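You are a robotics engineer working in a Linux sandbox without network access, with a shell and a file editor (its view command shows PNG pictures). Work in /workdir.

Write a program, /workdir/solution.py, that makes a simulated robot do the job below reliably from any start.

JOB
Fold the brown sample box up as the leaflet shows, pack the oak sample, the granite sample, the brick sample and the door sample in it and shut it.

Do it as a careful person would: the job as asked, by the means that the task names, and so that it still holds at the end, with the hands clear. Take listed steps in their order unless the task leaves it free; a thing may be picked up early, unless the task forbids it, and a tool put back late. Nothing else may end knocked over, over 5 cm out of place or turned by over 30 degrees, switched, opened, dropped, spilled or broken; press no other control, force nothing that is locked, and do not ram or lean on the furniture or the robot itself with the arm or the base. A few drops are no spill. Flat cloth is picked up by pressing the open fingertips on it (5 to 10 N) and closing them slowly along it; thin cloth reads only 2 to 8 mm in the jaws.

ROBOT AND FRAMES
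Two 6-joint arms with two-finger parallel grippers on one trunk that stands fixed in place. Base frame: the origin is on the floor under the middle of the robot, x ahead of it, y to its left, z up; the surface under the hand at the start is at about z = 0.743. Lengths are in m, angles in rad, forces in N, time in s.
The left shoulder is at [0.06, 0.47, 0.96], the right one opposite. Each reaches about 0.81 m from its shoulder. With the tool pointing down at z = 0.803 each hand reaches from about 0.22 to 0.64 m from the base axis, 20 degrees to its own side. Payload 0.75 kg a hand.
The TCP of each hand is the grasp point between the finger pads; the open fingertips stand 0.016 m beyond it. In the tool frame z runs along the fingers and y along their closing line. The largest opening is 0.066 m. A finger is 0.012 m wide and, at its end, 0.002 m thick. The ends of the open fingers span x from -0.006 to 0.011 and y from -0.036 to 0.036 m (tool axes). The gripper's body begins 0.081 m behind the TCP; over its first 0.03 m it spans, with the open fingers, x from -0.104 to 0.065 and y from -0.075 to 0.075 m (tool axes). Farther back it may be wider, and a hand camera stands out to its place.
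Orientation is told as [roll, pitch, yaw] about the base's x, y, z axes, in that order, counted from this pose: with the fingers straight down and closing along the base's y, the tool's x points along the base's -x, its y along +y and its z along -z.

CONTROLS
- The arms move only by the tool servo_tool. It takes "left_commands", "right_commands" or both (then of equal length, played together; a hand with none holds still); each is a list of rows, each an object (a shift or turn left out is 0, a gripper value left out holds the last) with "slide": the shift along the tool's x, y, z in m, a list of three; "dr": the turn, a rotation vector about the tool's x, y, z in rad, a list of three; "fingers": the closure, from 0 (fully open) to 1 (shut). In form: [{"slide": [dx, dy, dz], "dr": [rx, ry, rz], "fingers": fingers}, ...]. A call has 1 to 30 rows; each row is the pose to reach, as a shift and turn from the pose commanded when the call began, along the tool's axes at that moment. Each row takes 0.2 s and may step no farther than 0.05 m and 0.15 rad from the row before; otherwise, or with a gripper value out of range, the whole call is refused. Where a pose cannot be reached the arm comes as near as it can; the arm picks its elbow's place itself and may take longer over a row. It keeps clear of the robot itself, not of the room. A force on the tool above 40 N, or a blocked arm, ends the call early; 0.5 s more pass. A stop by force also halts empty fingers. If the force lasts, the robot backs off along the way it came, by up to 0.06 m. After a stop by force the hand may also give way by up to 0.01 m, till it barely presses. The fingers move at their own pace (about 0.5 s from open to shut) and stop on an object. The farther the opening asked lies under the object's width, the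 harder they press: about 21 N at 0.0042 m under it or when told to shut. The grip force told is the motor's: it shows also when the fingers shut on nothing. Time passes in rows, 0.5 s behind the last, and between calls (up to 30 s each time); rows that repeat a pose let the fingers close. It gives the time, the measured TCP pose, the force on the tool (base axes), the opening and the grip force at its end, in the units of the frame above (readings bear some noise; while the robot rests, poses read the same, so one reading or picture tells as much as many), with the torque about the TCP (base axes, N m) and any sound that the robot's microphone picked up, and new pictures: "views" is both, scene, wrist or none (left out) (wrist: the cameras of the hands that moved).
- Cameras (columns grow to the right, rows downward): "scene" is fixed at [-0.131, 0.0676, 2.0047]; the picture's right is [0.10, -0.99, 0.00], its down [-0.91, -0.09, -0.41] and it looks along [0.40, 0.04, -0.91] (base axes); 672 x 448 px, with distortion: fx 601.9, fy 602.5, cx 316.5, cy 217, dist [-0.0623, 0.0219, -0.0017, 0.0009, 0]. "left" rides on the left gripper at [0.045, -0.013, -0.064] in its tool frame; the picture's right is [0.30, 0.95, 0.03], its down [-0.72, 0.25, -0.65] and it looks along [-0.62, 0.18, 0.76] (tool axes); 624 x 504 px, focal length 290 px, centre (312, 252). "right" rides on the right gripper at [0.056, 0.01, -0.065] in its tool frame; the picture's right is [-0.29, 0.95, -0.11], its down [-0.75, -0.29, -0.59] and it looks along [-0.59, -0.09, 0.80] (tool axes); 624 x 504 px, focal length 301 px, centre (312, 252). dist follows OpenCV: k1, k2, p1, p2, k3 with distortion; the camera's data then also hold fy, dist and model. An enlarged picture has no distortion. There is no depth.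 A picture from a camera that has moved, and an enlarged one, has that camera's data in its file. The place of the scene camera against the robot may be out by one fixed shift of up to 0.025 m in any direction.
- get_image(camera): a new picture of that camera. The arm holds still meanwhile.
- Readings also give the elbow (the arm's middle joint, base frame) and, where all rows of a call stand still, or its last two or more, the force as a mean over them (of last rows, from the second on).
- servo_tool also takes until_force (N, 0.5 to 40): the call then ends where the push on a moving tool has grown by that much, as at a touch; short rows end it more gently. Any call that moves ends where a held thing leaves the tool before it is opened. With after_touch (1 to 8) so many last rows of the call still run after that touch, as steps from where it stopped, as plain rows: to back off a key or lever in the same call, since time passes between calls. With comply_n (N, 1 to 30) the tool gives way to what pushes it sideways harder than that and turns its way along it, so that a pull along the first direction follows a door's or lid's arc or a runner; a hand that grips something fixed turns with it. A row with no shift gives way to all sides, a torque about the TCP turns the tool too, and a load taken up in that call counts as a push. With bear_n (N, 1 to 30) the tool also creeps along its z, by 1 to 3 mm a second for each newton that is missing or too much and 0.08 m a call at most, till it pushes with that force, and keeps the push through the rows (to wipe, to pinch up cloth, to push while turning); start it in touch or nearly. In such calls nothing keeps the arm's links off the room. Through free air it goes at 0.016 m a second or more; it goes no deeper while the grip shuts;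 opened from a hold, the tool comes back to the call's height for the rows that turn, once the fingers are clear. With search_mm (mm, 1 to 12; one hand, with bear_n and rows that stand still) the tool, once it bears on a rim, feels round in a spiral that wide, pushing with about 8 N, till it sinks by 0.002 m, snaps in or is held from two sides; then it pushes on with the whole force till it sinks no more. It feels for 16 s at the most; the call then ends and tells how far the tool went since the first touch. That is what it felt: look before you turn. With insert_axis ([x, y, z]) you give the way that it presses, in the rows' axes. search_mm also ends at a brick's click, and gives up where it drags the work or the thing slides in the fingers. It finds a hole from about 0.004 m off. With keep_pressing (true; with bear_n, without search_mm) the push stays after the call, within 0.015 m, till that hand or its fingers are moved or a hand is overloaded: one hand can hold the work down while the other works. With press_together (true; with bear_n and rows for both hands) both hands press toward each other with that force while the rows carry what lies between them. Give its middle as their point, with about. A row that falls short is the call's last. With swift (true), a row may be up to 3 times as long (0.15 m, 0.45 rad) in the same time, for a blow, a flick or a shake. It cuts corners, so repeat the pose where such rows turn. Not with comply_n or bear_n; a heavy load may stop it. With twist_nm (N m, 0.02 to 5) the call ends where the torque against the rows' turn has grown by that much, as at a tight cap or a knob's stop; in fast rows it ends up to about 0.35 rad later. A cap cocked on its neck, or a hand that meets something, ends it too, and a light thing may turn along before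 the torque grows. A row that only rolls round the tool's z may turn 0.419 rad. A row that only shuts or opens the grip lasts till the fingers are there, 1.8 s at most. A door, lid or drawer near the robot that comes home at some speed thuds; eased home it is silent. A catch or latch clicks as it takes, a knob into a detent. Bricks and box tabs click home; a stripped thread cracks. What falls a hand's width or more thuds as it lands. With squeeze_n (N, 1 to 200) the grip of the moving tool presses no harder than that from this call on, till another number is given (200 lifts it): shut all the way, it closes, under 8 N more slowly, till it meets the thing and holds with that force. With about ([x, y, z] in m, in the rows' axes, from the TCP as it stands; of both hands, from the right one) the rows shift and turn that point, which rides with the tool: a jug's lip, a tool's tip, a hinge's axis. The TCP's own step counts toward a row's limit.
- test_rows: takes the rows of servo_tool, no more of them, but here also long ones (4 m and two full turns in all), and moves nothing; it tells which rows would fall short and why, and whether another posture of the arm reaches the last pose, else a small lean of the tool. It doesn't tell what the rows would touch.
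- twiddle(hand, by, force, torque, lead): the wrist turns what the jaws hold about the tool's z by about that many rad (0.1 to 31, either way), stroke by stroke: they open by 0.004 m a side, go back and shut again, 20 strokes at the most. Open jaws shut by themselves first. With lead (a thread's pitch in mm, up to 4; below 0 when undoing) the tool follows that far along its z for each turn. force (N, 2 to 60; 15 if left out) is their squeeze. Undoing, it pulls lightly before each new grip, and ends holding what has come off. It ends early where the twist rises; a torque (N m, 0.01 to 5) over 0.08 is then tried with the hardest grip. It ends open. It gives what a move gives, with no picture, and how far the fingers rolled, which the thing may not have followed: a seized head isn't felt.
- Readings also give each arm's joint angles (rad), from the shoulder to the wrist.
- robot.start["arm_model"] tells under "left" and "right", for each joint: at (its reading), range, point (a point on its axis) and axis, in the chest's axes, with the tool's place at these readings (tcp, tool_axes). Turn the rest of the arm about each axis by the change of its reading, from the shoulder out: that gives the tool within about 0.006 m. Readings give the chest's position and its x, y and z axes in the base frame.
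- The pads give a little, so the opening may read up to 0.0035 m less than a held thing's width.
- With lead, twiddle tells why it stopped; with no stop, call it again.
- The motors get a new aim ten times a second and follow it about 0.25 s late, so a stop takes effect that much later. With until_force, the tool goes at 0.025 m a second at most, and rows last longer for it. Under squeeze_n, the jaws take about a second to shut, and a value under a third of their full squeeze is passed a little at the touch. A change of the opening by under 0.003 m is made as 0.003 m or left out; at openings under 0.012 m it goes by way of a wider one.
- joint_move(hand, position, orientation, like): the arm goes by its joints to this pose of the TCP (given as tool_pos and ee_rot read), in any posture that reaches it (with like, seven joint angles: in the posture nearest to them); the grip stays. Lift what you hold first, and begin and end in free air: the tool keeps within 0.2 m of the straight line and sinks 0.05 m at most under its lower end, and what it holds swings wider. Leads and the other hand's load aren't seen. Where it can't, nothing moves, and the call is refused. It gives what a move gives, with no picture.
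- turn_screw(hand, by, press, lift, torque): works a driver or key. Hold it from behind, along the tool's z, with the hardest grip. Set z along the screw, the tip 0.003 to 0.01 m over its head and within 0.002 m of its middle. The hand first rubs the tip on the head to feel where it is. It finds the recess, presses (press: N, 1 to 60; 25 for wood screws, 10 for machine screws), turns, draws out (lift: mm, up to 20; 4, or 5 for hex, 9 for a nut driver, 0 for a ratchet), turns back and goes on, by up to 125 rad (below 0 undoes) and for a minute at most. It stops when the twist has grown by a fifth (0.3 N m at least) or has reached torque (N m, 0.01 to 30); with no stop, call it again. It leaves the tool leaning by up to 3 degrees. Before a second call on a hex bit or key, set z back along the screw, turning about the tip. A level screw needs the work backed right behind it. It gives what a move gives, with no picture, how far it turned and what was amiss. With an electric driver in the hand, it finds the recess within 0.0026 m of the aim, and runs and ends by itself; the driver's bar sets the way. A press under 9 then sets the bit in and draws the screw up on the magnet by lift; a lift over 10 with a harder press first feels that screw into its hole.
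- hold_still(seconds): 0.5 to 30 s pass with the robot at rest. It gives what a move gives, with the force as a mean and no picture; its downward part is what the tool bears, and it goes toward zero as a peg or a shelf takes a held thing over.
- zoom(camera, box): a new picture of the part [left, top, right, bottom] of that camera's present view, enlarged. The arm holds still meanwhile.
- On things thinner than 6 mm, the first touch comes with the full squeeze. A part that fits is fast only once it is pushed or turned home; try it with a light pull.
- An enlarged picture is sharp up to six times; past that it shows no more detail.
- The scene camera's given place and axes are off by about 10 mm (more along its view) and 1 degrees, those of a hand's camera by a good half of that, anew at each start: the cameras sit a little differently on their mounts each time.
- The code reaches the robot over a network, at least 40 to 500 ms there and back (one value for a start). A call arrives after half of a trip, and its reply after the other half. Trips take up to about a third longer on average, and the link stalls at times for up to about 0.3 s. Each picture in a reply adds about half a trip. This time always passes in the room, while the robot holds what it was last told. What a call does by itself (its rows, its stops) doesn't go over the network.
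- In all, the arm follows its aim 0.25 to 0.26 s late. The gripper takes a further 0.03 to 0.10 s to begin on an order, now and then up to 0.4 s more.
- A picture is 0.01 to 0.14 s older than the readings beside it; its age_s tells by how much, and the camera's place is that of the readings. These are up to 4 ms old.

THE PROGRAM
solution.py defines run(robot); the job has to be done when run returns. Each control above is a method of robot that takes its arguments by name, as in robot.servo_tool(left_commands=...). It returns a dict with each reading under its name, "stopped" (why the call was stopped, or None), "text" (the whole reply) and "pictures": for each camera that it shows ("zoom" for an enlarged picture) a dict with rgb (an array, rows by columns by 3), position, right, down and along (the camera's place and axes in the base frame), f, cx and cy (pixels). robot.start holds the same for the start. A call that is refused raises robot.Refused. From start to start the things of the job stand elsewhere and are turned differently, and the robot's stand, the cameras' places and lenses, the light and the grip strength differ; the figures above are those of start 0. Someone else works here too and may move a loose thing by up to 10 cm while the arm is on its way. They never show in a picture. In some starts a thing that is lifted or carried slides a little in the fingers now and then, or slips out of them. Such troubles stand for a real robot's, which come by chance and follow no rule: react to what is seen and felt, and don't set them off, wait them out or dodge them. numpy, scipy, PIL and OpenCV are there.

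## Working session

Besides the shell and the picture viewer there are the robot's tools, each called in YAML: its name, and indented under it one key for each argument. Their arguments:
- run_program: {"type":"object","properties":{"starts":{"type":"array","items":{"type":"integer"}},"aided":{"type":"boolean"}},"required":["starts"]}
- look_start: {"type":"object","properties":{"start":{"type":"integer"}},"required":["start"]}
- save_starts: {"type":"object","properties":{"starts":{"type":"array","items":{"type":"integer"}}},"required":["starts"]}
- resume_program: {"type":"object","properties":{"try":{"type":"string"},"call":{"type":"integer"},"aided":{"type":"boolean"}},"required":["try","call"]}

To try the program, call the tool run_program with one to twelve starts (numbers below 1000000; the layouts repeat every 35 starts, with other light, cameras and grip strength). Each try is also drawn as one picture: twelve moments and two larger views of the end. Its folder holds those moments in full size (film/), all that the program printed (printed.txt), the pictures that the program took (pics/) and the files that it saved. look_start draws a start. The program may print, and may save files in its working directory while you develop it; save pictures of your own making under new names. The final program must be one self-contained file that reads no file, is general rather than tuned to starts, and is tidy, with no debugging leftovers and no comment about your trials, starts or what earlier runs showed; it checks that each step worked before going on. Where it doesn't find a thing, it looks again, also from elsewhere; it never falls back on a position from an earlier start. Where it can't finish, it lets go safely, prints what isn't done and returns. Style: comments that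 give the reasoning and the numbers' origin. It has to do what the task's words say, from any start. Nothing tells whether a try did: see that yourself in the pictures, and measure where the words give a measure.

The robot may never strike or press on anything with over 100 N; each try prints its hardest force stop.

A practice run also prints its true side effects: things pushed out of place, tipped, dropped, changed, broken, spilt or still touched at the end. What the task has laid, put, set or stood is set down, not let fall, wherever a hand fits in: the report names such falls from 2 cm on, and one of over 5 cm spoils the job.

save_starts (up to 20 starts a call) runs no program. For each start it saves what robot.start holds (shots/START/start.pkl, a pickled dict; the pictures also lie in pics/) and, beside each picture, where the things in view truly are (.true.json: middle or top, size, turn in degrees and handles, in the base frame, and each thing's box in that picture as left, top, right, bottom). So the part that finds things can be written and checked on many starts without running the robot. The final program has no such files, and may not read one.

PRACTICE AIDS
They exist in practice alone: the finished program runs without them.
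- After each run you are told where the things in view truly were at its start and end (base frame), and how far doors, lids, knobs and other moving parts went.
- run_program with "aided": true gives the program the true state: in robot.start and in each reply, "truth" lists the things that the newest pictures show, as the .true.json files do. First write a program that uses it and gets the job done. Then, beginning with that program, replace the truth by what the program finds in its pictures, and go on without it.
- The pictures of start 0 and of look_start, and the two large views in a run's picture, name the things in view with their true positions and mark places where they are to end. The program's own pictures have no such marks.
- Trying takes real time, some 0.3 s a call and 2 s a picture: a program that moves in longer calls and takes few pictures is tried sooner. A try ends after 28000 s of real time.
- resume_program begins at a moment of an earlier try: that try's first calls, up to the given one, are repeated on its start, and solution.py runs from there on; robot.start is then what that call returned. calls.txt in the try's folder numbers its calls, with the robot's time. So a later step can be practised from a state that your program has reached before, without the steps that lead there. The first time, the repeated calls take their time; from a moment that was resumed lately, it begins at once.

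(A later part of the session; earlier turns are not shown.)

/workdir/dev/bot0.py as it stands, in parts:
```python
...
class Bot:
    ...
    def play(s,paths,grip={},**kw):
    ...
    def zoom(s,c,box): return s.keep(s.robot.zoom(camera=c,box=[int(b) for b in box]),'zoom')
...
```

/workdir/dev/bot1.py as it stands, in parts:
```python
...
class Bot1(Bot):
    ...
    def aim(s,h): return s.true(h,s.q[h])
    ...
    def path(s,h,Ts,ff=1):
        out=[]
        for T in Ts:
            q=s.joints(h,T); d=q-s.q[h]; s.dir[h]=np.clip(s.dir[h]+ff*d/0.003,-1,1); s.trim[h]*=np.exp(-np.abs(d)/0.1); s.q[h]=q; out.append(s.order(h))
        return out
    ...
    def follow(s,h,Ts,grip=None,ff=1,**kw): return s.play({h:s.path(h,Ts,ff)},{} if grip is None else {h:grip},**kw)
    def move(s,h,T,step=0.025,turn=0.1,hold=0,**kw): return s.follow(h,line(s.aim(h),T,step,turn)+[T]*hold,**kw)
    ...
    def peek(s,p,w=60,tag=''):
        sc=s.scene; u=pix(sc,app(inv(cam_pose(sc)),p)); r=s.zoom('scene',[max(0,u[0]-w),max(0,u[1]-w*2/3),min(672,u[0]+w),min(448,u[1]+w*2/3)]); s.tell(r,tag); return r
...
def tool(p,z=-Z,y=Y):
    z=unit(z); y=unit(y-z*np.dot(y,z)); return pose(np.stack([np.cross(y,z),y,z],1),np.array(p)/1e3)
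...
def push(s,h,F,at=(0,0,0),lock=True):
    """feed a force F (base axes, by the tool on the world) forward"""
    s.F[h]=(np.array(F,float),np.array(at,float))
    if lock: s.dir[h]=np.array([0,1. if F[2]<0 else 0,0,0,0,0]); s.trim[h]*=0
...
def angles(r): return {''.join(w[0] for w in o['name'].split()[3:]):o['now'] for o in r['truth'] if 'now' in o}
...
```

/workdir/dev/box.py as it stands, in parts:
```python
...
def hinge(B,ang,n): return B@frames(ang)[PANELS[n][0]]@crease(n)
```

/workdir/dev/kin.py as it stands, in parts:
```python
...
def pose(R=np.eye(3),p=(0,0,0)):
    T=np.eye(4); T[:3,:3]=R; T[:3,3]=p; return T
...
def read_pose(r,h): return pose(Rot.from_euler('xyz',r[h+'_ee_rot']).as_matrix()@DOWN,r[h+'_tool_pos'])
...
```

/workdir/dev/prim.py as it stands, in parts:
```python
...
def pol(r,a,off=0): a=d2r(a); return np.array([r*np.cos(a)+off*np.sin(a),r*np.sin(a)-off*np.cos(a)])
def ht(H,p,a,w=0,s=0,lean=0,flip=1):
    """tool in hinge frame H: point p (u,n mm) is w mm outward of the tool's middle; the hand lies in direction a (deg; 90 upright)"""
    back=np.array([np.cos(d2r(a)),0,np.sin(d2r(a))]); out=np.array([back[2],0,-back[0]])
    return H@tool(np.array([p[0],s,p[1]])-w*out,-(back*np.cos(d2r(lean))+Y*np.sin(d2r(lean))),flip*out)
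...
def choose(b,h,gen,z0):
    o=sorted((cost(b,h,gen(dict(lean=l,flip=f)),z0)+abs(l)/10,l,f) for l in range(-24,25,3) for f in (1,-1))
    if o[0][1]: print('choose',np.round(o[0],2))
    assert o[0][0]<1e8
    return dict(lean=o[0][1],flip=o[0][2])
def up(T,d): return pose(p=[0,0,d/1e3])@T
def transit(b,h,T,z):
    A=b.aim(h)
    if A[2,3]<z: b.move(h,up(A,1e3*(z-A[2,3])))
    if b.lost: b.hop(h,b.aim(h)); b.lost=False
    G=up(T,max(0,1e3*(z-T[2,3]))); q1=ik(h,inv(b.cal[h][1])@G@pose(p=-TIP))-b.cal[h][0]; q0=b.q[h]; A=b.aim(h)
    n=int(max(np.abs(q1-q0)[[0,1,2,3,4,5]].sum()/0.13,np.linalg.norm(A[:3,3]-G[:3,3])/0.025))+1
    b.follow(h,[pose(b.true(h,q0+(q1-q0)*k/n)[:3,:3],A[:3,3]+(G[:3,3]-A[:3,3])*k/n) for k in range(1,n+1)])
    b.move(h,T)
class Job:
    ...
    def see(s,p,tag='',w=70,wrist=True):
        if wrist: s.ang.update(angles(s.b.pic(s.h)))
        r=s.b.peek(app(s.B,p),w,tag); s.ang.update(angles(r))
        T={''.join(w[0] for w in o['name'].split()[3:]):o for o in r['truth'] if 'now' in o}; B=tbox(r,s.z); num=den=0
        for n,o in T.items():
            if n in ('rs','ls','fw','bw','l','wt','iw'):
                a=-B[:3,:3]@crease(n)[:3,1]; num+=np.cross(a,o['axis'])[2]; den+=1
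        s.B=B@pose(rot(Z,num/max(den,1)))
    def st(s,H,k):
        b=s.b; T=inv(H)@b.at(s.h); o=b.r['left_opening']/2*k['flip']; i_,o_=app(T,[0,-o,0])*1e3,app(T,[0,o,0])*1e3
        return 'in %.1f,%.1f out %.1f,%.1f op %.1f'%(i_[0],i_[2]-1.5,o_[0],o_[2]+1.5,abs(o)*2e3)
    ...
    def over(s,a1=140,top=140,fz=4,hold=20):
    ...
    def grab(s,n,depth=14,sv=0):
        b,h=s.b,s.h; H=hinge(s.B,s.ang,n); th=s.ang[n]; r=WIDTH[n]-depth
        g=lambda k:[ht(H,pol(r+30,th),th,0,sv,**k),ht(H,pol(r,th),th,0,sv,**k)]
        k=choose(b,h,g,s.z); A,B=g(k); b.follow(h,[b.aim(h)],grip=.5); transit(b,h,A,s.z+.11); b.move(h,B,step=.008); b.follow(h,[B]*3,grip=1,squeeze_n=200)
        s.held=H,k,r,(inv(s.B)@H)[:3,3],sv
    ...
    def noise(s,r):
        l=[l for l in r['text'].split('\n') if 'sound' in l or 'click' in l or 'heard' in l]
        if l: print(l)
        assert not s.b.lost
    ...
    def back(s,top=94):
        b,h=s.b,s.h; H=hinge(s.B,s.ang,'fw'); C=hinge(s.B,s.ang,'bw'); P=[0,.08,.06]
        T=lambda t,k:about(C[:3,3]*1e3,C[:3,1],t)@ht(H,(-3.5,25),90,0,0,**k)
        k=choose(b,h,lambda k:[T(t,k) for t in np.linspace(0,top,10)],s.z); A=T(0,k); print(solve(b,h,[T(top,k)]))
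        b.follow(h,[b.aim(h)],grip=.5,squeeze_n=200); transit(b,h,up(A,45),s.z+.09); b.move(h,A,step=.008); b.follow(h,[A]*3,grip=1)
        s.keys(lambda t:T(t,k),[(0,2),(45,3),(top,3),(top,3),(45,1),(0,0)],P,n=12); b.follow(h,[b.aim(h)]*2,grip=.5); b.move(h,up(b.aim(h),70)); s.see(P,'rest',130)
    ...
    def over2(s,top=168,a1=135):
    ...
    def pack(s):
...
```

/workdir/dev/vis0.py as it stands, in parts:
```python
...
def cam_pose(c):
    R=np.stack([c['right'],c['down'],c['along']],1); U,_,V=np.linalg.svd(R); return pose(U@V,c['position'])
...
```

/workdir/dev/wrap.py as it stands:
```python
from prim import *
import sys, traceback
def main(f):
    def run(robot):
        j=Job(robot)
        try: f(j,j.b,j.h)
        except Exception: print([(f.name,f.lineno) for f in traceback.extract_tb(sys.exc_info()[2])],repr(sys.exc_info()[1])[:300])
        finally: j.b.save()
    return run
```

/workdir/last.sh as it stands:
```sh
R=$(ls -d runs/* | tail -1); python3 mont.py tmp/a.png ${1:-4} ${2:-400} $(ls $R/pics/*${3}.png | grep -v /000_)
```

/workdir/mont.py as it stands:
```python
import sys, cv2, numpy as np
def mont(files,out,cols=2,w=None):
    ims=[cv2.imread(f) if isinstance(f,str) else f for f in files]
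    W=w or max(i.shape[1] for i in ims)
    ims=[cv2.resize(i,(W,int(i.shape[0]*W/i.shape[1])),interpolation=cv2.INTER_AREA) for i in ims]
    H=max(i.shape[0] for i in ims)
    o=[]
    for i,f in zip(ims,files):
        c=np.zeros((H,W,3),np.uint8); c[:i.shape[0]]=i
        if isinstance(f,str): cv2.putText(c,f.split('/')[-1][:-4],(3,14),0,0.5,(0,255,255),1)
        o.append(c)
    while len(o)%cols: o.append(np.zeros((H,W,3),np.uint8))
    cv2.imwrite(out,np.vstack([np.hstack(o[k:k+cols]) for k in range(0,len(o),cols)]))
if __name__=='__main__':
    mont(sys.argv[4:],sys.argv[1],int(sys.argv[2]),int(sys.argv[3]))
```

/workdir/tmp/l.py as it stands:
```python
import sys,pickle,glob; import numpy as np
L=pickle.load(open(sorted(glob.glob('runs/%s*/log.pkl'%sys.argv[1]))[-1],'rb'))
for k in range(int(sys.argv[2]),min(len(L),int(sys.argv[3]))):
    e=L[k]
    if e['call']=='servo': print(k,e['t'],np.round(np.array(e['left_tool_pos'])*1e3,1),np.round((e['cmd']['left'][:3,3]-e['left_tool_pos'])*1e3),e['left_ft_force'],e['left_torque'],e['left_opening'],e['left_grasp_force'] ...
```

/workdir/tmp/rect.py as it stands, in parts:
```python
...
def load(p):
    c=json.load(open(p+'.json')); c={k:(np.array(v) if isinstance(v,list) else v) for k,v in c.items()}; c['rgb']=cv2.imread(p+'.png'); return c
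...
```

```bash
cd /workdir && python3 -c "
import pickle,json
L=pickle.load(open('runs/052_start11/log.pkl','rb'))
for k in (220,226,229):
  print(k)
  for o in L[k]['truth']:
    if 'lid' in o['name'] or 'back wall' in o['name']: print(o)
print(L[225]['text'][-600:])
"; python3 mont.py tmp/a.png 3 520 $(ls runs/052*/pics/*zoom.png | tail -6); grep -n "" runs/048_start11/calls.txt | sed -n '392,410p' | cut -c1-100
```

```text
220
{'name': 'brown sample box lid flap', 'centre': [0.417, 0.145, 0.819], 'handles': [[0.417, 0.141, 0.804]], 'moves': 'turns', 'axis': [1.0, 0.02, 0.0], 'pivot': [0.417, 0.15, 0.842], 'now': 97.6, 'shut_open': [90.0, 0.0]}
{'name': 'brown sample box lid', 'centre': [0.415, 0.221, 0.815], 'moves': 'turns', 'axis': [1.0, 0.02, 0.0], 'pivot': [0.414, 0.293, 0.788], 'now': 68.8, 'shut_open': [90.0, 0.0]}
{'name': 'brown sample box right lid wing', 'centre': [0.505, 0.212, 0.796], 'handles': [[0.504, 0.193, 0.784]], 'moves': 'turns', 'axis': [-0.02, 0.93, -0.36], 'pivot': [0.507, 0.223, 0.815], 'now': 95.8, 'shut_open': [90.0, 0.0]}
{'name': 'brown sample box left lid wing', 'centre': [0.325, 0.209, 0.796], 'handles': [[0.326, 0.191, 0.784]], 'moves': 'turns', 'axis': [0.02, -0.93, 0.36], 'pivot': [0.323, 0.22, 0.815], 'now': 93.8, 'shut_open': [90.0, 0.0]}
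{'name': 'brown sample box back wall', 'centre': [0.414, 0.293, 0.76], 'moves': 'turns', 'axis': [1.0, 0.02, 0.0], 'pivot': [0.414, 0.293, 0.733], 'now': 90.4, 'shut_open': [90.0, 0.0]}
226
{'name': 'brown sample box lid flap', 'centre': [0.417, 0.145, 0.758], 'handles': [[0.417, 0.148, 0.742]], 'moves': 'turns', 'axis': [1.0, 0.02, 0.0], 'pivot': [0.417, 0.14, 0.78], 'now': 98.6, 'shut_open': [90.0, 0.0]}
{'name': 'brown sample box lid', 'centre': [0.416, 0.216, 0.784], 'moves': 'turns', 'axis': [1.0, 0.02, 0.0], 'pivot': [0.414, 0.293, 0.788], 'now': 92.3, 'shut_open': [90.0, 0.0]}
{'name': 'brown sample box right lid wing', 'centre': [0.505, 0.215, 0.763], 'handles': [[0.504, 0.203, 0.744]], 'moves': 'turns', 'axis': [-0.02, 1.0, 0.05], 'pivot': [0.508, 0.218, 0.784], 'now': 95.8, 'shut_open': [90.0, 0.0]}
{'name': 'brown sample box left lid wing', 'centre': [0.325, 0.212, 0.763], 'handles': [[0.326, 0.2, 0.744]], 'moves': 'turns', 'axis': [0.02, -1.0, -0.05], 'pivot': [0.324, 0.215, 0.784], 'now': 93.8, 'shut_open': [90.0, 0.0]}
229
{'name': 'brown sample box lid flap', 'centre': [0.415, 0.276, 0.916], 'handles': [[0.415, 0.261, 0.91]], 'moves': 'turns', 'axis': [1.0, 0.02, 0.0], 'pivot': [0.414, 0.297, 0.924], 'now': 98.5, 'shut_open': [90.0, 0.0]}
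{'name': 'brown sample box right lid wing', 'centre': [0.504, 0.293, 0.848], 'handles': [[0.503, 0.273, 0.857]], 'moves': 'turns', 'axis': [0.0, 0.21, -0.98], 'pivot': [0.506, 0.315, 0.849], 'now': 95.8, 'shut_open': [90.0, 0.0]}
{'name': 'brown sample box lid', 'centre': [0.414, 0.313, 0.849], 'moves': 'turns', 'axis': [1.0, 0.02, 0.0], 'pivot': [0.414, 0.329, 0.774], 'now': 52.8, 'shut_open': [90.0, 0.0]}
{'name': 'brown sample box left lid wing', 'centre': [0.324, 0.29, 0.848], 'handles': [[0.325, 0.27, 0.857]], 'moves': 'turns', 'axis': [0.0, -0.21, 0.98], 'pivot': [0.322, 0.312, 0.849], 'now': 93.8, 'shut_open': [90.0, 0.0]}
0.841, 0.908, 0.0, 1.082, -0.143, 1.405, 0.967]
left_elbow: [0.242, 0.266, 1.0979]
right_tool_pos: [0.3341, -0.2522, 0.9156]
right_ee_rot: [-0.063, -0.037, 0.052]
right_ft_force: [3.1, 1.9, -0.7]
right_torque: [-0.09, 0.06, 0.02]
right_opening: 0.0661
right_grasp_force: 0.1
right_joint angles: [0.712, 0.089, 0.0, 1.963, -0.08, 1.101, 0.696]
right_elbow: [0.1249, -0.414, 1.2543]
left joints allow a turn about the tool's z of: [4.014, -2.094]
chest position: [-0.0003, -0.0002, 0.96]
chest axes: [[1.0, 0.0, 0.0004], [0.0, 1.0, 0.0001], [-0.0004, -0.0001, 1.0]]
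stops so far: 4, the hardest at 56 N
392:392 608.0 s servo_tool
393:393 608.9 s joint_move
394:394 614.5 s servo_tool
395:395 615.4 s servo_tool
396:396 616.4 s servo_tool
397:397 618.0 s servo_tool
398:398 623.9 s servo_tool
399:399 624.0 s zoom
400:400 628.3 s servo_tool
401:401 628.4 s zoom
402:402 629.5 s servo_tool
403:403 634.5 s servo_tool
404:404 634.6 s zoom
405:405 638.5 s servo_tool
406:406 639.7 s servo_tool
407:407 640.7 s servo_tool
408:408 640.9 s get_image
409:409 641.0 s zoom
```

View /workdir/tmp/a.png

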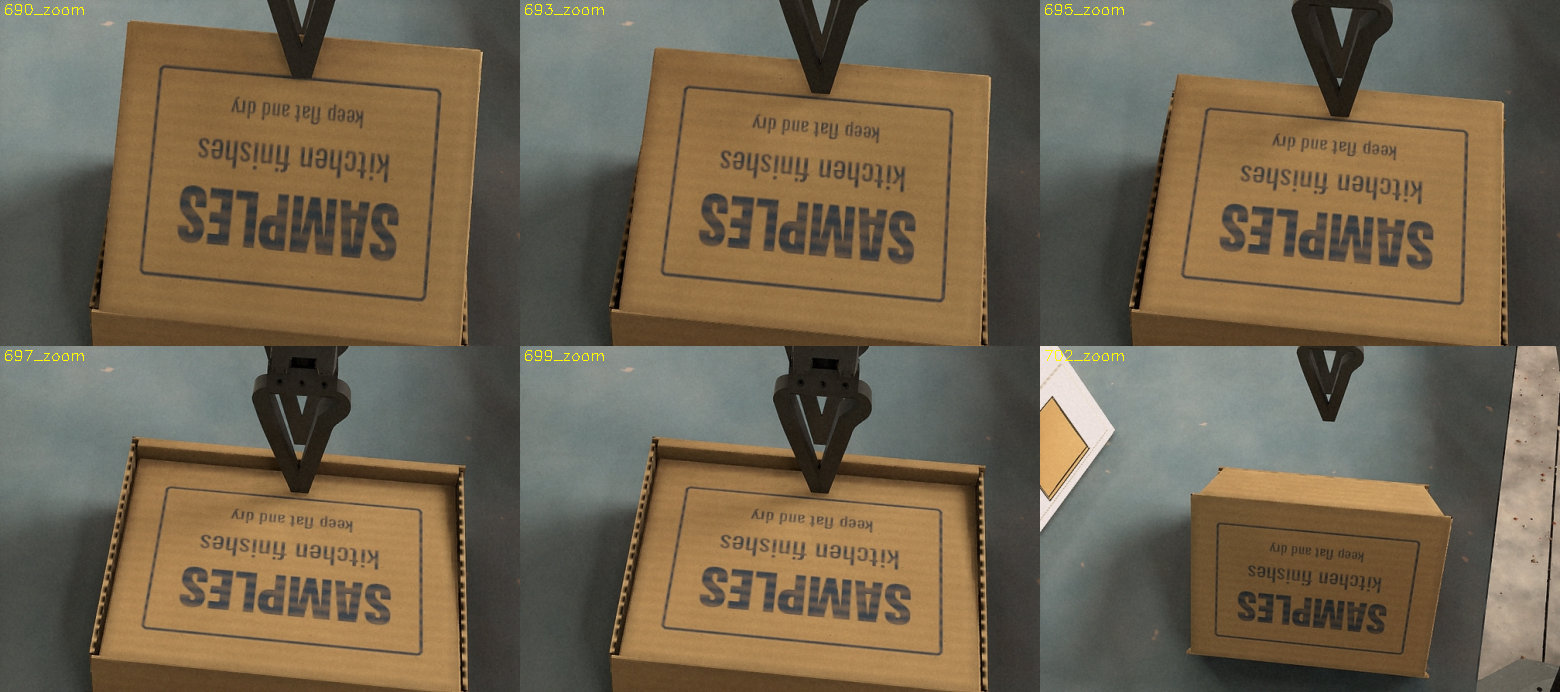

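```bash
cd /workdir && cat >> dev/prim.py <<'EOF'
    def go(s,T,K,P,n=10,see=True,**kw):
        b,h=s.b,s.h; Ts=[];g=[]
        for a,c in zip(np.array(K,float),K[1:]):
            for x in np.linspace(0,1,n+1)[1:]:
                v=a+(c-a)*x; b.push(h,[0,0,-v[-1]],lock=False); M,w=T(*v[:-1]); Ts+=b.path(h,[M]); g.append(np.clip(1-w/66,0,1))
            if see or c is K[-1]: r=b.play({h:Ts},{h:g},**kw); s.see(P,'%s'%(c,),wrist=see==2); s.noise(r); Ts=[];g=[]
    def shut2(s,d1=36,d2=33,top=108):
        b,h=s.b,s.h; H=hinge(s.B,s.ang,'bw'); P=[0,-.03,.09]; b0=s.ang['bw']; A0=b0+s.ang.get('l',0); f0=s.ang['lf']
        def T(bw,A,a,w,d,k):
            c=pol(55.1,bw)+pol(153.5,A,1.5); return ht(H,c+pol(-d,max(a,A)),a,w/2,0,**k),w
        def V(A,lf,k,slack=0):
            v=pol(d1,A)+pol(d2,A+lf); return T(91,A,np.degrees(np.arctan2(v[1],v[0]))%360-90,np.hypot(*v)+slack,d1,k)
        K=[(b0-3,A0-3,75,66,d1-2,0),(70,70,105,66,d1-2,0),(96,96,125,66,d1-2,1),(96,120,125,66,d1,2),(94,138,115,66,d1,2),(91,150,150+f0/2-92,66,d1,2)]
        k=choose(b,h,lambda k:[T(*v[:5],k)[0] for v in K],s.z); A=T(*K[0][:5],k)[0]
        b.follow(h,[b.aim(h)],grip=0); transit(b,h,A@pose(p=[0,0,-.08]),s.z+.19); b.move(h,A,step=.01)
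        s.go(lambda *v:T(*v,k),K,P,see=False)
        s.go(lambda A,lf:V(A,lf,k),[(150,f0,2),(152,85,2),(154,top,2),(165,top,2)],P,see=2); a=165+top/2-93
        s.go(lambda *v:T(*v,k),[(91,165,a,41,d1,2),(91,166,110,52,d1,3),(91,174,100,66,d1,5),(91,181,100,66,d1,12)],P)
        b.push(h,[0,0,0],lock=False); b.move(h,up(b.aim(h),90),step=.008); s.see(P,'rest',110); s.b.robot.hold_still(seconds=10); s.see(P,'rest',110)
EOF
cat > solution.py <<'EOF'
import sys; sys.path.insert(0,'/workdir/dev')
from wrap import *
@main
def run(s,b,h):
    s.see([0,.28,0]); H=hinge(s.B,s.ang,'lf'); T=inv(H)@b.aim(h); s.held=H,dict(lean=0,flip=np.sign(T[0,1])),33,[0,.28,0],0; s.over(112,112)
    s.see([-.09,.2,0]); s.grab('llw'); s.over2(168)
    s.back(); s.pack(); s.see([0,.12,.05],'packed',130); s.shut2()
EOF
```

```text
(no output)
```

resume_program:
  try: "048_start11"
  call: 399
  aided: true

```text
start 11: the program ran to its end; ended at 991 s after 209 calls; force stops 3, the hardest at 56 N; side effects: sample box lid is still touched; sample box flap is still touched; picture: runs/053_start11/film.png
truly, at the start (base frame, m): brown sample box middle [0.407, 0.134, 0.733], turned 0.0 degrees; oak sample middle [0.626, -0.083, 0.742], turned 39.0 degrees; brown sample box inside top [0.407, 0.135, 0.734], turned 0.0 degrees; granite sample middle [0.425, -0.229, 0.742], turned -29.0 degrees; brick sample middle [0.386, -0.139, 0.741], turned -52.0 degrees; door sample middle [0.524, -0.229, 0.74], turned -112.0 degrees; brown sample box back wall middle [0.406, 0.243, 0.733], turned to -0.0 degrees (shut 90.0, open 0.0); brown sample box left side middle [0.282, 0.133, 0.733], turned to 0.0 degrees (shut 90.0, open 0.0); brown sample box left back ear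 middle [0.282, 0.241, 0.733], turned to 0.0 degrees (shut 90.0, open 0.0); brown sample box front wall middle [0.407, 0.024, 0.733], turned to -0.0 degrees (shut 90.0, open 0.0); brown sample box right side middle [0.531, 0.134, 0.733], turned to 0.0 degrees (shut 90.0, open 0.0); brown sample box right back ear middle [0.53, 0.241, 0.733], turned to 0.0 degrees (shut 90.0, open 0.0); brown sample box wall top middle [0.407, -0.007, 0.733], turned to -0.0 degrees (shut 90.0, open 0.0); brown sample box left front ear middle [0.283, 0.026, 0.733], turned to -0.0 degrees (shut 90.0, open 0.0); brown sample box lid middle [0.406, 0.347, 0.733], turned to 0.0 degrees (shut 90.0, open 0.0); brown sample box right front ear middle [0.531, 0.026, 0.733], turned to -0.0 degrees (shut 90.0, open 0.0)
truly, at the end (base frame, m): brown sample box middle [0.413, 0.22, 0.733], turned 0.0 degrees; oak sample middle [0.373, 0.196, 0.745], turned 1.0 degrees; brown sample box inside top [0.413, 0.222, 0.734], turned 0.0 degrees; granite sample middle [0.451, 0.256, 0.745], turned 1.0 degrees; brick sample middle [0.372, 0.258, 0.744], turned 180.0 degrees; door sample middle [0.454, 0.198, 0.743], turned -179.0 degrees; brown sample box lid flap middle [0.413, 0.182, 0.902], turned to 61.8 degrees (shut 90.0, open 0.0); brown sample box lid middle [0.413, 0.253, 0.847], turned to 38.7 degrees (shut 90.0, open 0.0); brown sample box right lid wing middle [0.503, 0.234, 0.836], turned to 95.8 degrees (shut 90.0, open 0.0); brown sample box left lid wing middle [0.323, 0.235, 0.836], turned to 95.8 degrees (shut 90.0, open 0.0); brown sample box wall top middle [0.413, 0.142, 0.788], turned to 78.0 degrees (shut 90.0, open 0.0); brown sample box inner wall middle [0.413, 0.146, 0.762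], turned to 101.1 degrees (shut 90.0, open 0.0); brown sample box front wall middle [0.413, 0.139, 0.76], turned to 89.6 degrees (shut 90.0, open 0.0); brown sample box right side middle [0.51, 0.22, 0.76], turned to 89.4 degrees (shut 90.0, open 0.0); brown sample box left side middle [0.317, 0.221, 0.76], turned to 91.1 degrees (shut 90.0, open 0.0); brown sample box back wall middle [0.413, 0.302, 0.76], turned to 90.5 degrees (shut 90.0, open 0.0)
truly, parts that move: brown sample box back wall turns from 90 (shut) to 0 (open) degrees: -0 at the start, -0 to 90.6 on the way, 90.5 at the end; brown sample box left side turns from 90 (shut) to 0 (open) degrees: 0 at the start, 0 to 91.5 on the way, 91.1 at the end; brown sample box left back ear turns from 90 (shut) to 0 (open) degrees: 0 at the start, 0 to 149.4 on the way, 87.4 at the end; brown sample box front wall turns from 90 (shut) to 0 (open) degrees: -0 at the start, -0 to 90.5 on the way, 89.6 at the end; brown sample box right side turns from 90 (shut) to 0 (open) degrees: 0 at the start, 0 to 89.6 on the way, 89.4 at the end; brown sample box right back ear turns from 90 (shut) to 0 (open) degrees: 0 at the start, 0 to 93.6 on the way, 84.9 at the end; brown sample box wall top turns from 90 (shut) to 0 (open) degrees: -0 at the start, -0 to 79.4 on the way, 78 at the end; brown sample box left front ear turns from 90 (shut) to 0 (open) degrees: -0 at the start, -0 to 90 on the way, 89.6 at the end
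2 start 402 230 733 y2.0 t0 iw=100 lbe=86 lf=89 llw=87 ls=91 rbe=87 rlw=96 rs=90 F3,1,-2 o1.7 g34
4  402 230 733 y2.0 t0 F3,1,-2 o1.7 g34
6 turned 404 230 733 y2.0 t0 lf=112 F-9,-0,14 o1.7 g33
12 rest 404 230 733 y2.0 t0 lf=65 F-0,0,-2 o39.7 g0
14  404 230 733 y2.0 t0 F-0,0,-2 o39.7 g0
22 (141, 135, 3, 4) 407 231 733 y2.0 t0 llw=138 F-5,2,13 o2.0 g33
25 (168, 92, 24, 8) 407 231 733 y1.0 t0 llw=169 F4,-2,2 o23.2 g0
27 (98, 98, 20, 0) 411 228 733 y-1.0 t0 llw=97 F4,0,-3 o20.3 g0
30 rest 410 228 733 y-1.0 t0 lfe=90 F-1,0,-3 o20.3 g0
[[ 0.2764  0.7241  0.4421 -1.3487  1.7455  1.1646]]
39 key 411 260 792 y0.0 t41 bw=35 fw=90 rfe=90 wt=79 F5,-2,-1 o8.7 g33
41 key 411 324 814 y-1.0 t91 bw=91 lbe=92 rbe=92 F-6,-0,16 o8.7 g33
43 key 411 324 814 y-1.0 t91 F-7,-0,17 o8.7 g33
45 key 411 256 790 y-1.0 t44 bw=44 lbe=88 rbe=87 F0,0,-4 o8.4 g33
47 key 410 228 734 y0.0 t1 bw=35 iw=102 F-5,4,0 o8.4 g33
51 rest 410 228 733 y0.0 t0 F0,-2,-2 o33.3 g0
0.0403
0.042
miss granite
0.0455
201 packed 409 226 733 y-1.0 t0 bw=33 rbe=85 F-0,0,-3 o51.0 g0
STOP 991.2 stopped in row 20 (left hand): the force on the tool passed its limit at 49 N (the readings are from after the stop); the commanded pose is now the measured one []
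209 (91, 150, 90.30000000000001, 66, 36, 2) 413 220 733 y0.0 t0 bw=90 l=39 lf=62 F-4,4,4 o66.1 g0
[('run', 6), ('run', 7), ('shut2', 351), ('go', 341), ('noise', 176)] AssertionError()
```

```bash
cd /workdir && python3 tmp/l.py 053 204 210; tail -9 runs/053*/calls.txt; cat > solution.py <<'EOF'
import sys; sys.path.insert(0,'/workdir/dev')
from wrap import *
@main
def run(s,b,h):
    b.peek(app(s.B,[.092,.07,.056]),12); b.peek(app(s.B,[-.092,.07,.056]),12)
    H=hinge(s.B,s.ang,'bw'); print(s.st(H,dict(flip=1)))
EOF
```

```text
204 976.5 [418.7 476.9 937.8] [ 4. -1.  6.] [-3.6, -0.9, -1.5] [0.13, -0.13, 0.04] 0.0661 0.0
205 977.5 [417.3 477.1 904.8] [ 2. -1.  1.] [0.7, 0.2, 1.9] [-0.01, 0.13, -0.06] 0.0661 0.1
206 979.8 [418.5 458.3 826.6] [-0. -3.  1.] [0.0, -0.2, 1.9] [0.0, 0.12, -0.05] 0.0661 0.1
207 986.4 [404.2 213.7 879. ] [ 0. -7.  4.] [-4.0, 5.3, 0.9] [-0.02, -0.07, -0.1] 0.0661 0.0
208 991.2 [411.5 192.5 892.7] [ -2. -22. -15.] [-4.4, 3.9, 3.5] [0.5, 0.14, 0.08] 0.0661 0.3
600 969.3 s zoom
601 970.4 s servo_tool
602 971.9 s servo_tool
603 976.5 s servo_tool
604 977.5 s servo_tool
605 979.8 s servo_tool
606 986.4 s servo_tool
607 991.2 s servo_tool
608 991.4 s zoom
```

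resume_program:
  try: "053_start11"
  call: 608
  aided: true

```text
start 11: the program ran to its end; ended at 993 s after 5 calls; force stops 1, the hardest at 49 N; side effects: sample box lid is still touched; picture: runs/054_start11/film.png
truly, at the start (base frame, m): brown sample box middle [0.407, 0.134, 0.733], turned 0.0 degrees; oak sample middle [0.626, -0.083, 0.742], turned 39.0 degrees; brown sample box inside top [0.407, 0.135, 0.734], turned 0.0 degrees; granite sample middle [0.425, -0.229, 0.742], turned -29.0 degrees; brick sample middle [0.386, -0.139, 0.741], turned -52.0 degrees; door sample middle [0.524, -0.229, 0.74], turned -112.0 degrees; brown sample box back wall middle [0.406, 0.243, 0.733], turned to -0.0 degrees (shut 90.0, open 0.0); brown sample box left side middle [0.282, 0.133, 0.733], turned to 0.0 degrees (shut 90.0, open 0.0); brown sample box left back ear middle [0.282, 0.241, 0.733], turned to 0.0 degrees (shut 90.0, open 0.0); brown sample box front wall middle [0.407, 0.024, 0.733], turned to -0.0 degrees (shut 90.0, open 0.0); brown sample box right side middle [0.531, 0.134, 0.733], turned to 0.0 degrees (shut 90.0, open 0.0); brown sample box right back ear middle [0.53, 0.241, 0.733], turned to 0.0 degrees (shut 90.0, open 0.0); brown sample box wall top middle [0.407, -0.007, 0.733], turned to -0.0 degrees (shut 90.0, open 0.0); brown sample box left front ear middle [0.283, 0.026, 0.733], turned to -0.0 degrees (shut 90.0, open 0.0); brown sample box lid middle [0.406, 0.347, 0.733], turned to 0.0 degrees (shut 90.0, open 0.0); brown sample box right front ear middle [0.531, 0.026, 0.733], turned to -0.0 degrees (shut 90.0, open 0.0)
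truly, at the end (base frame, m): brown sample box lid flap middle [0.413, 0.187, 0.907], turned to 61.4 degrees (shut 90.0, open 0.0); brown sample box lid middle [0.413, 0.256, 0.849], turned to 36.6 degrees (shut 90.0, open 0.0); brown sample box left lid wing middle [0.323, 0.237, 0.839], turned to 95.8 degrees (shut 90.0, open 0.0); brown sample box left side middle [0.317, 0.221, 0.76], turned to 91.1 degrees (shut 90.0, open 0.0); brown sample box right side middle [0.51, 0.22, 0.76], turned to 89.4 degrees (shut 90.0, open 0.0); brown sample box back wall middle [0.413, 0.302, 0.76], turned to 90.1 degrees (shut 90.0, open 0.0); brown sample box left back ear middle [0.347, 0.299, 0.76], turned to 89.7 degrees (shut 90.0, open 0.0); leaflet middle [0.785, 0.219, 0.864], turned -104.0 degrees; air scrubber switch middle [0.44, -0.43, 0.603], turned to -0.0 degrees (shut 0.0, open 50.0)
truly, parts that move: brown sample box back wall turns from 90 (shut) to 0 (open) degrees: -0 at the start, -0 to 90.6 on the way, 90.1 at the end; brown sample box left side turns from 90 (shut) to 0 (open) degrees: 0 at the start, 0 to 91.4 on the way, 91.1 at the end; brown sample box left back ear turns from 90 (shut) to 0 (open) degrees: 0 at the start, 0 to 89.7 on the way, 89.7 at the end; brown sample box front wall turns from 90 (shut) to 0 (open) degrees: -0 at the start, -0 to -0 on the way, -0 at the end; brown sample box right side turns from 90 (shut) to 0 (open) degrees: 0 at the start, 0 to 89.6 on the way, 89.4 at the end; brown sample box right back ear turns from 90 (shut) to 0 (open) degrees: 0 at the start, 0 to 93.6 on the way, 89.7 at the end; brown sample box wall top turns from 90 (shut) to 0 (open) degrees: -0 at the start, -0 to 79.4 on the way, 78 at the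 end; brown sample box left front ear turns from 90 (shut) to 0 (open) degrees: -0 at the start, -0 to -0 on the way, -0 at the end
3 start 413 220 733 y0.0 t0 bw=90 iw=101 l=37 lf=61 llw=96 ls=91 rbe=90 rlw=96 rs=89 wt=78 F1,0,-2 o66.1 g0
4  413 220 733 y0.0 t0 F1,0,-2 o66.1 g0
5  413 220 733 y0.0 t0 F1,0,-2 o66.1 g0
in -137.1,145.9 out -71.3,154.9 op 66.1
```

```bash
cd /workdir && sh last.sh 2 700
```

```text
(no output)
```

View /workdir/tmp/a.png

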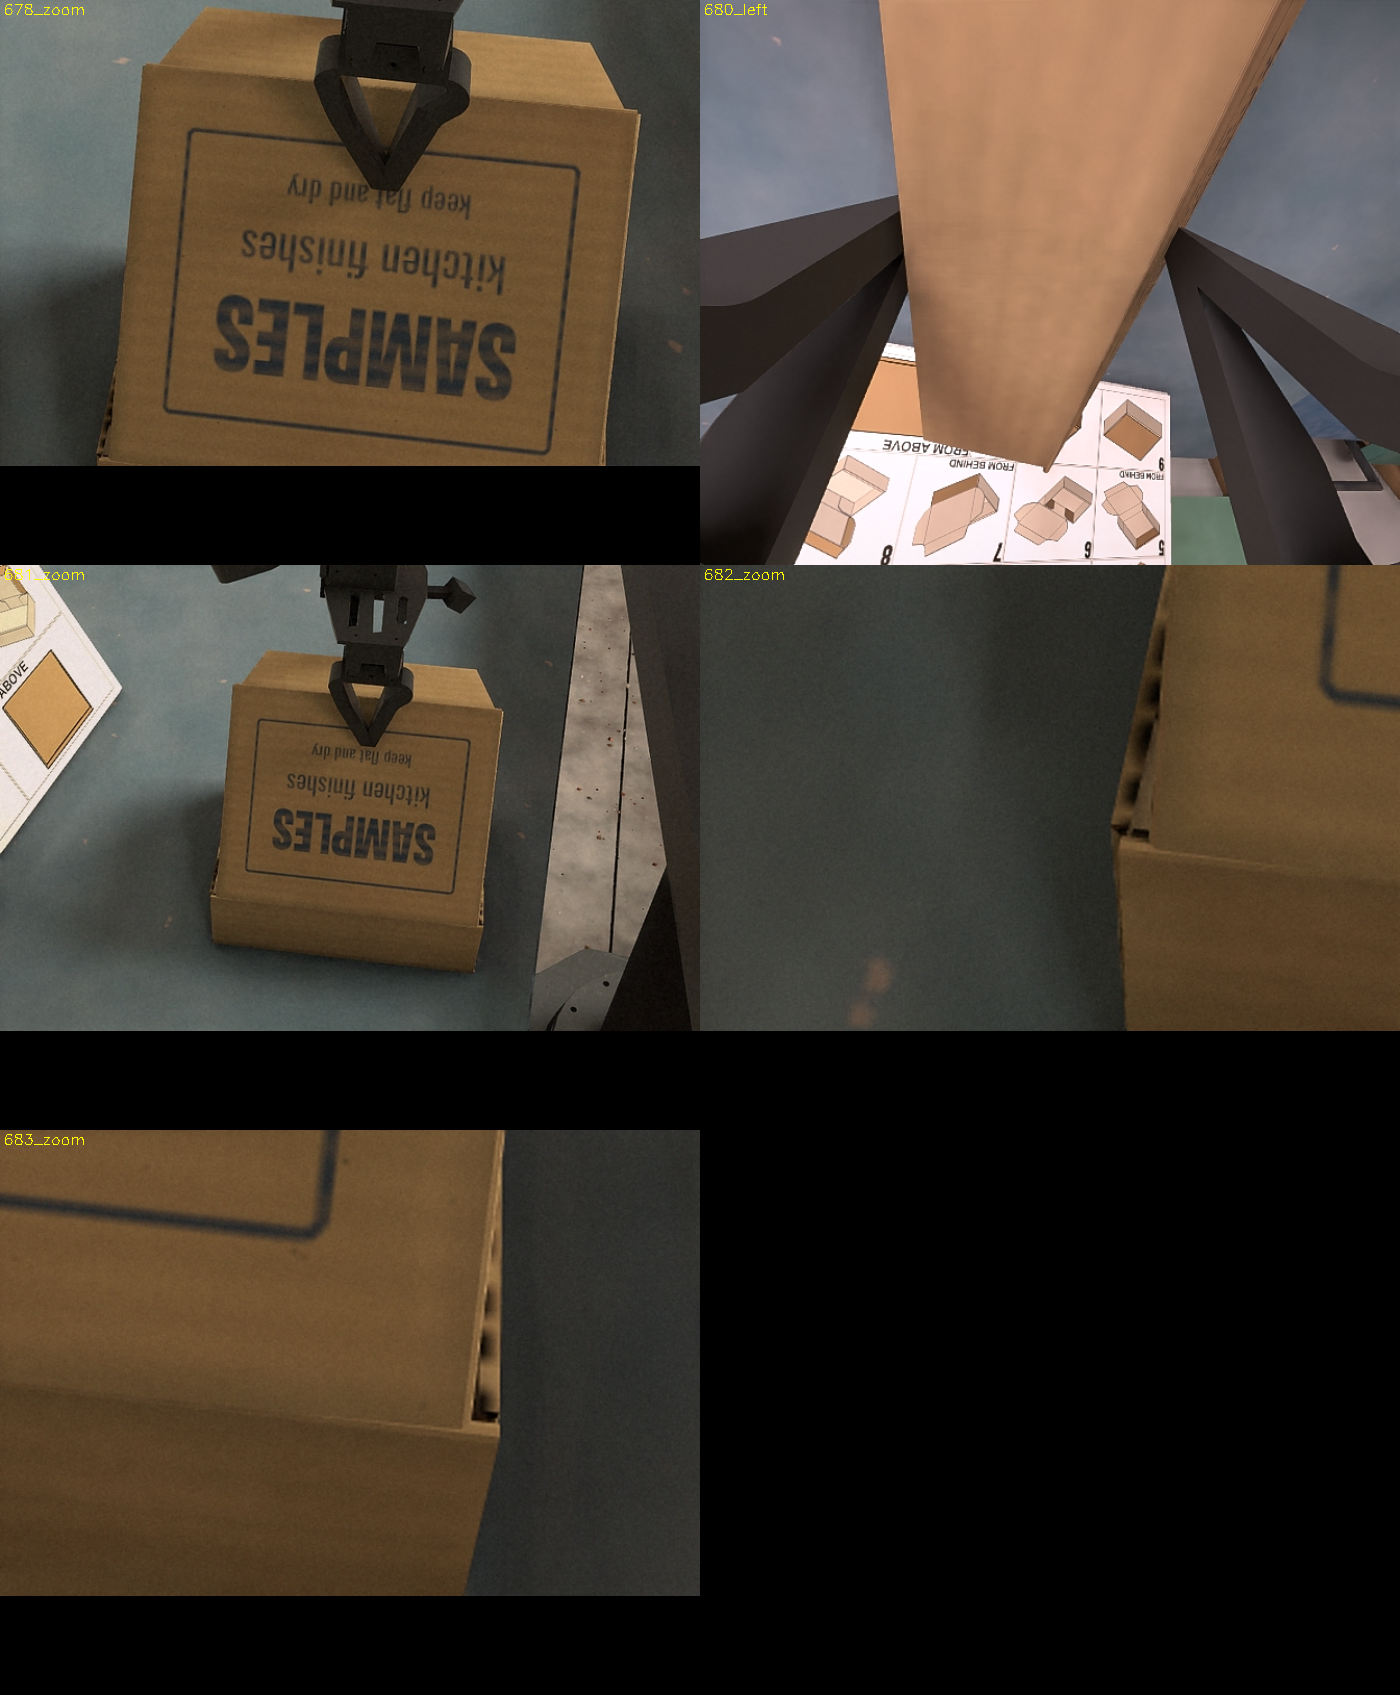

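```bash
cd /workdir && cat > solution.py <<'EOF'
import sys; sys.path.insert(0,'/workdir/dev')
from wrap import *
@main
def run(s,b,h):
    H=hinge(s.B,s.ang,'bw'); r='right'
    R=tool([370,20,800],[.35,.85,-.4],[-.85,.35,0]); b.hop(r,up(R,20)); b.move(r,R)
    def T(bw,A,a,w,d):
        c=pol(55.1,bw)+pol(153.5,A,1.5); return ht(H,c+pol(-d,max(a,A)),a,w/2)
    for A in (127,129,131,133,136):
        b.move(h,T(91,A,110,66,30),step=.003,turn=.04); p=b.pic(r); print(A,b.r['left_ft_force'],angles(p))
    c=p['pictures'][r]
    for x in (.09,-.09):
        u=pix(c,app(inv(b.at(r)@pose(p=-TIP)@inv(read_pose(b.r,r))@cam_pose(c)),app(s.B,[x,.06,.056]))); b.zoom(r,[u[0]-45,u[1]-36,u[0]+45,u[1]+36])
EOF
```

```text
(no output)
```

resume_program:
  try: "053_start11"
  call: 608
  aided: true

```text
start 11: the program ran to its end; ended at 1004 s after 17 calls; force stops 0; side effects: sample box lid is still touched; picture: runs/055_start11/film.png
truly, at the start (base frame, m): brown sample box middle [0.407, 0.134, 0.733], turned 0.0 degrees; oak sample middle [0.626, -0.083, 0.742], turned 39.0 degrees; brown sample box inside top [0.407, 0.135, 0.734], turned 0.0 degrees; granite sample middle [0.425, -0.229, 0.742], turned -29.0 degrees; brick sample middle [0.386, -0.139, 0.741], turned -52.0 degrees; door sample middle [0.524, -0.229, 0.74], turned -112.0 degrees; brown sample box back wall middle [0.406, 0.243, 0.733], turned to -0.0 degrees (shut 90.0, open 0.0); brown sample box left side middle [0.282, 0.133, 0.733], turned to 0.0 degrees (shut 90.0, open 0.0); brown sample box left back ear middle [0.282, 0.241, 0.733], turned to 0.0 degrees (shut 90.0, open 0.0); brown sample box front wall middle [0.407, 0.024, 0.733], turned to -0.0 degrees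 (shut 90.0, open 0.0); brown sample box right side middle [0.531, 0.134, 0.733], turned to 0.0 degrees (shut 90.0, open 0.0); brown sample box right back ear middle [0.53, 0.241, 0.733], turned to 0.0 degrees (shut 90.0, open 0.0); brown sample box wall top middle [0.407, -0.007, 0.733], turned to -0.0 degrees (shut 90.0, open 0.0); brown sample box left front ear middle [0.283, 0.026, 0.733], turned to -0.0 degrees (shut 90.0, open 0.0); brown sample box lid middle [0.406, 0.347, 0.733], turned to 0.0 degrees (shut 90.0, open 0.0); brown sample box right front ear middle [0.531, 0.026, 0.733], turned to -0.0 degrees (shut 90.0, open 0.0)
truly, at the end (base frame, m): brown sample box middle [0.413, 0.22, 0.733], turned 0.0 degrees; brown sample box lid flap middle [0.413, 0.169, 0.887], turned to 61.4 degrees (shut 90.0, open 0.0); brown sample box lid middle [0.413, 0.246, 0.841], turned to 45.6 degrees (shut 90.0, open 0.0); brown sample box wall top middle [0.413, 0.142, 0.788], turned to 78.0 degrees (shut 90.0, open 0.0); brown sample box right lid wing middle [0.503, 0.229, 0.828], turned to 95.8 degrees (shut 90.0, open 0.0); brown sample box left lid wing middle [0.323, 0.229, 0.828], turned to 95.8 degrees (shut 90.0, open 0.0); brown sample box inner wall middle [0.413, 0.146, 0.762], turned to 101.1 degrees (shut 90.0, open 0.0); brown sample box front wall middle [0.413, 0.139, 0.76], turned to 89.6 degrees (shut 90.0, open 0.0); brown sample box right side middle [0.51, 0.22, 0.76], turned to 89.4 degrees (shut 90.0, open 0.0); brown sample box left side middle [0.317, 0.221, 0.76], turned to 91.1 degrees (shut 90.0, open 0.0); brown sample box back wall middle [0.413, 0.302, 0.76], turned to 90.4 degrees (shut 90.0, open 0.0); leaflet middle [0.785,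 0.219, 0.864], turned -104.0 degrees
truly, parts that move: brown sample box back wall turns from 90 (shut) to 0 (open) degrees: -0 at the start, -0 to 90.5 on the way, 90.4 at the end; brown sample box left side turns from 90 (shut) to 0 (open) degrees: 0 at the start, 0 to 91.1 on the way, 91.1 at the end; brown sample box left back ear turns from 90 (shut) to 0 (open) degrees: 0 at the start, 0 to 0 on the way, 0 at the end; brown sample box front wall turns from 90 (shut) to 0 (open) degrees: -0 at the start, -0 to 89.6 on the way, 89.6 at the end; brown sample box right side turns from 90 (shut) to 0 (open) degrees: 0 at the start, 0 to 89.4 on the way, 89.4 at the end; brown sample box right back ear turns from 90 (shut) to 0 (open) degrees: 0 at the start, 0 to 0 on the way, 0 at the end; brown sample box wall top turns from 90 (shut) to 0 (open) degrees: -0 at the start, -0 to 78 on the way, 78 at the end; brown sample box left front ear turns from 90 (shut) to 0 (open) degrees: -0 at the start, -0 to -0 on the way, -0 at the end
3 start 413 220 733 y0.0 t0 bw=90 l=37 lf=61 llw=96 ls=91 rlw=96 rs=89 F1,0,-2 o66.1 g0
127 [-4.7, 4.9, -0.1] {'lf': 61.4, 'l': 37.2, 'rlw': 95.8, 'wt': 78.0, 'llw': 95.8, 'fw': 89.6, 'rs': 89.4, 'ls': 91.1, 'bw': 90.0}
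129 [-5.7, 4.4, -0.4] {'lf': 61.4, 'l': 38.4, 'wt': 78.0, 'rlw': 95.8, 'llw': 95.8, 'fw': 89.6, 'rs': 89.4, 'ls': 91.1, 'bw': 90.4}
131 [-3.8, 3.7, 0.2] {'lf': 61.4, 'l': 40.0, 'wt': 78.0, 'rlw': 95.8, 'llw': 95.8, 'fw': 89.6, 'rs': 89.4, 'ls': 91.1, 'bw': 90.4}
133 [-4.2, 4.6, 0.7] {'lf': 61.4, 'l': 41.7, 'wt': 78.0, 'rlw': 95.8, 'llw': 95.8, 'fw': 89.6, 'rs': 89.4, 'ls': 91.1, 'bw': 90.4}
136 [-4.4, 5.6, 0.0] {'lf': 61.4, 'l': 45.6, 'wt': 78.0, 'rlw': 95.8, 'llw': 95.8, 'fw': 89.6, 'rs': 89.4, 'ls': 91.1, 'bw': 90.4}
```

```bash
cd /workdir && python3 mont.py tmp/a.png 3 540 $(ls runs/055*/pics/*.png | tail -3)
```

```text
(no output)
```

View /workdir/tmp/a.png

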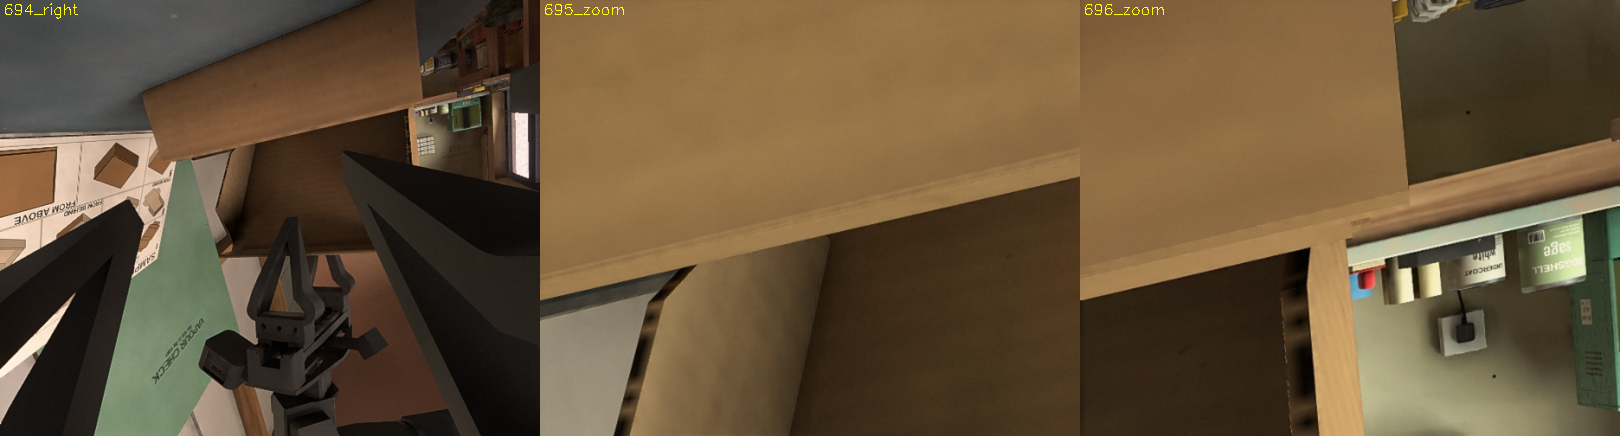

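```bash
cd /workdir && python3 - <<'EOF'
s=open('dev/prim.py').read()
s=s.replace("def shut2(s,d1=36,d2=33,top=108):","def shut2(s,d1=30,d2=35,top=108,late=False):")
s=s.replace("""        b.follow(h,[b.aim(h)],grip=0); transit(b,h,A@pose(p=[0,0,-.08]),s.z+.19); b.move(h,A,step=.01)
""","""        if late: K=[(91,127,110,66,d1,0),(91,138,110,66,d1,0),K[-1]]; b.move(h,T(*K[0][:5],k)[0],step=.003)
        else: b.follow(h,[b.aim(h)],grip=0); transit(b,h,A@pose(p=[0,0,-.08]),s.z+.19); b.move(h,A,step=.01)
""")
open('dev/prim.py','w').write(s)
EOF
cat > solution.py <<'EOF'
import sys; sys.path.insert(0,'/workdir/dev')
from wrap import *
@main
def run(s,b,h):
    s.shut2(late=True)
EOF
```

```text
(no output)
```

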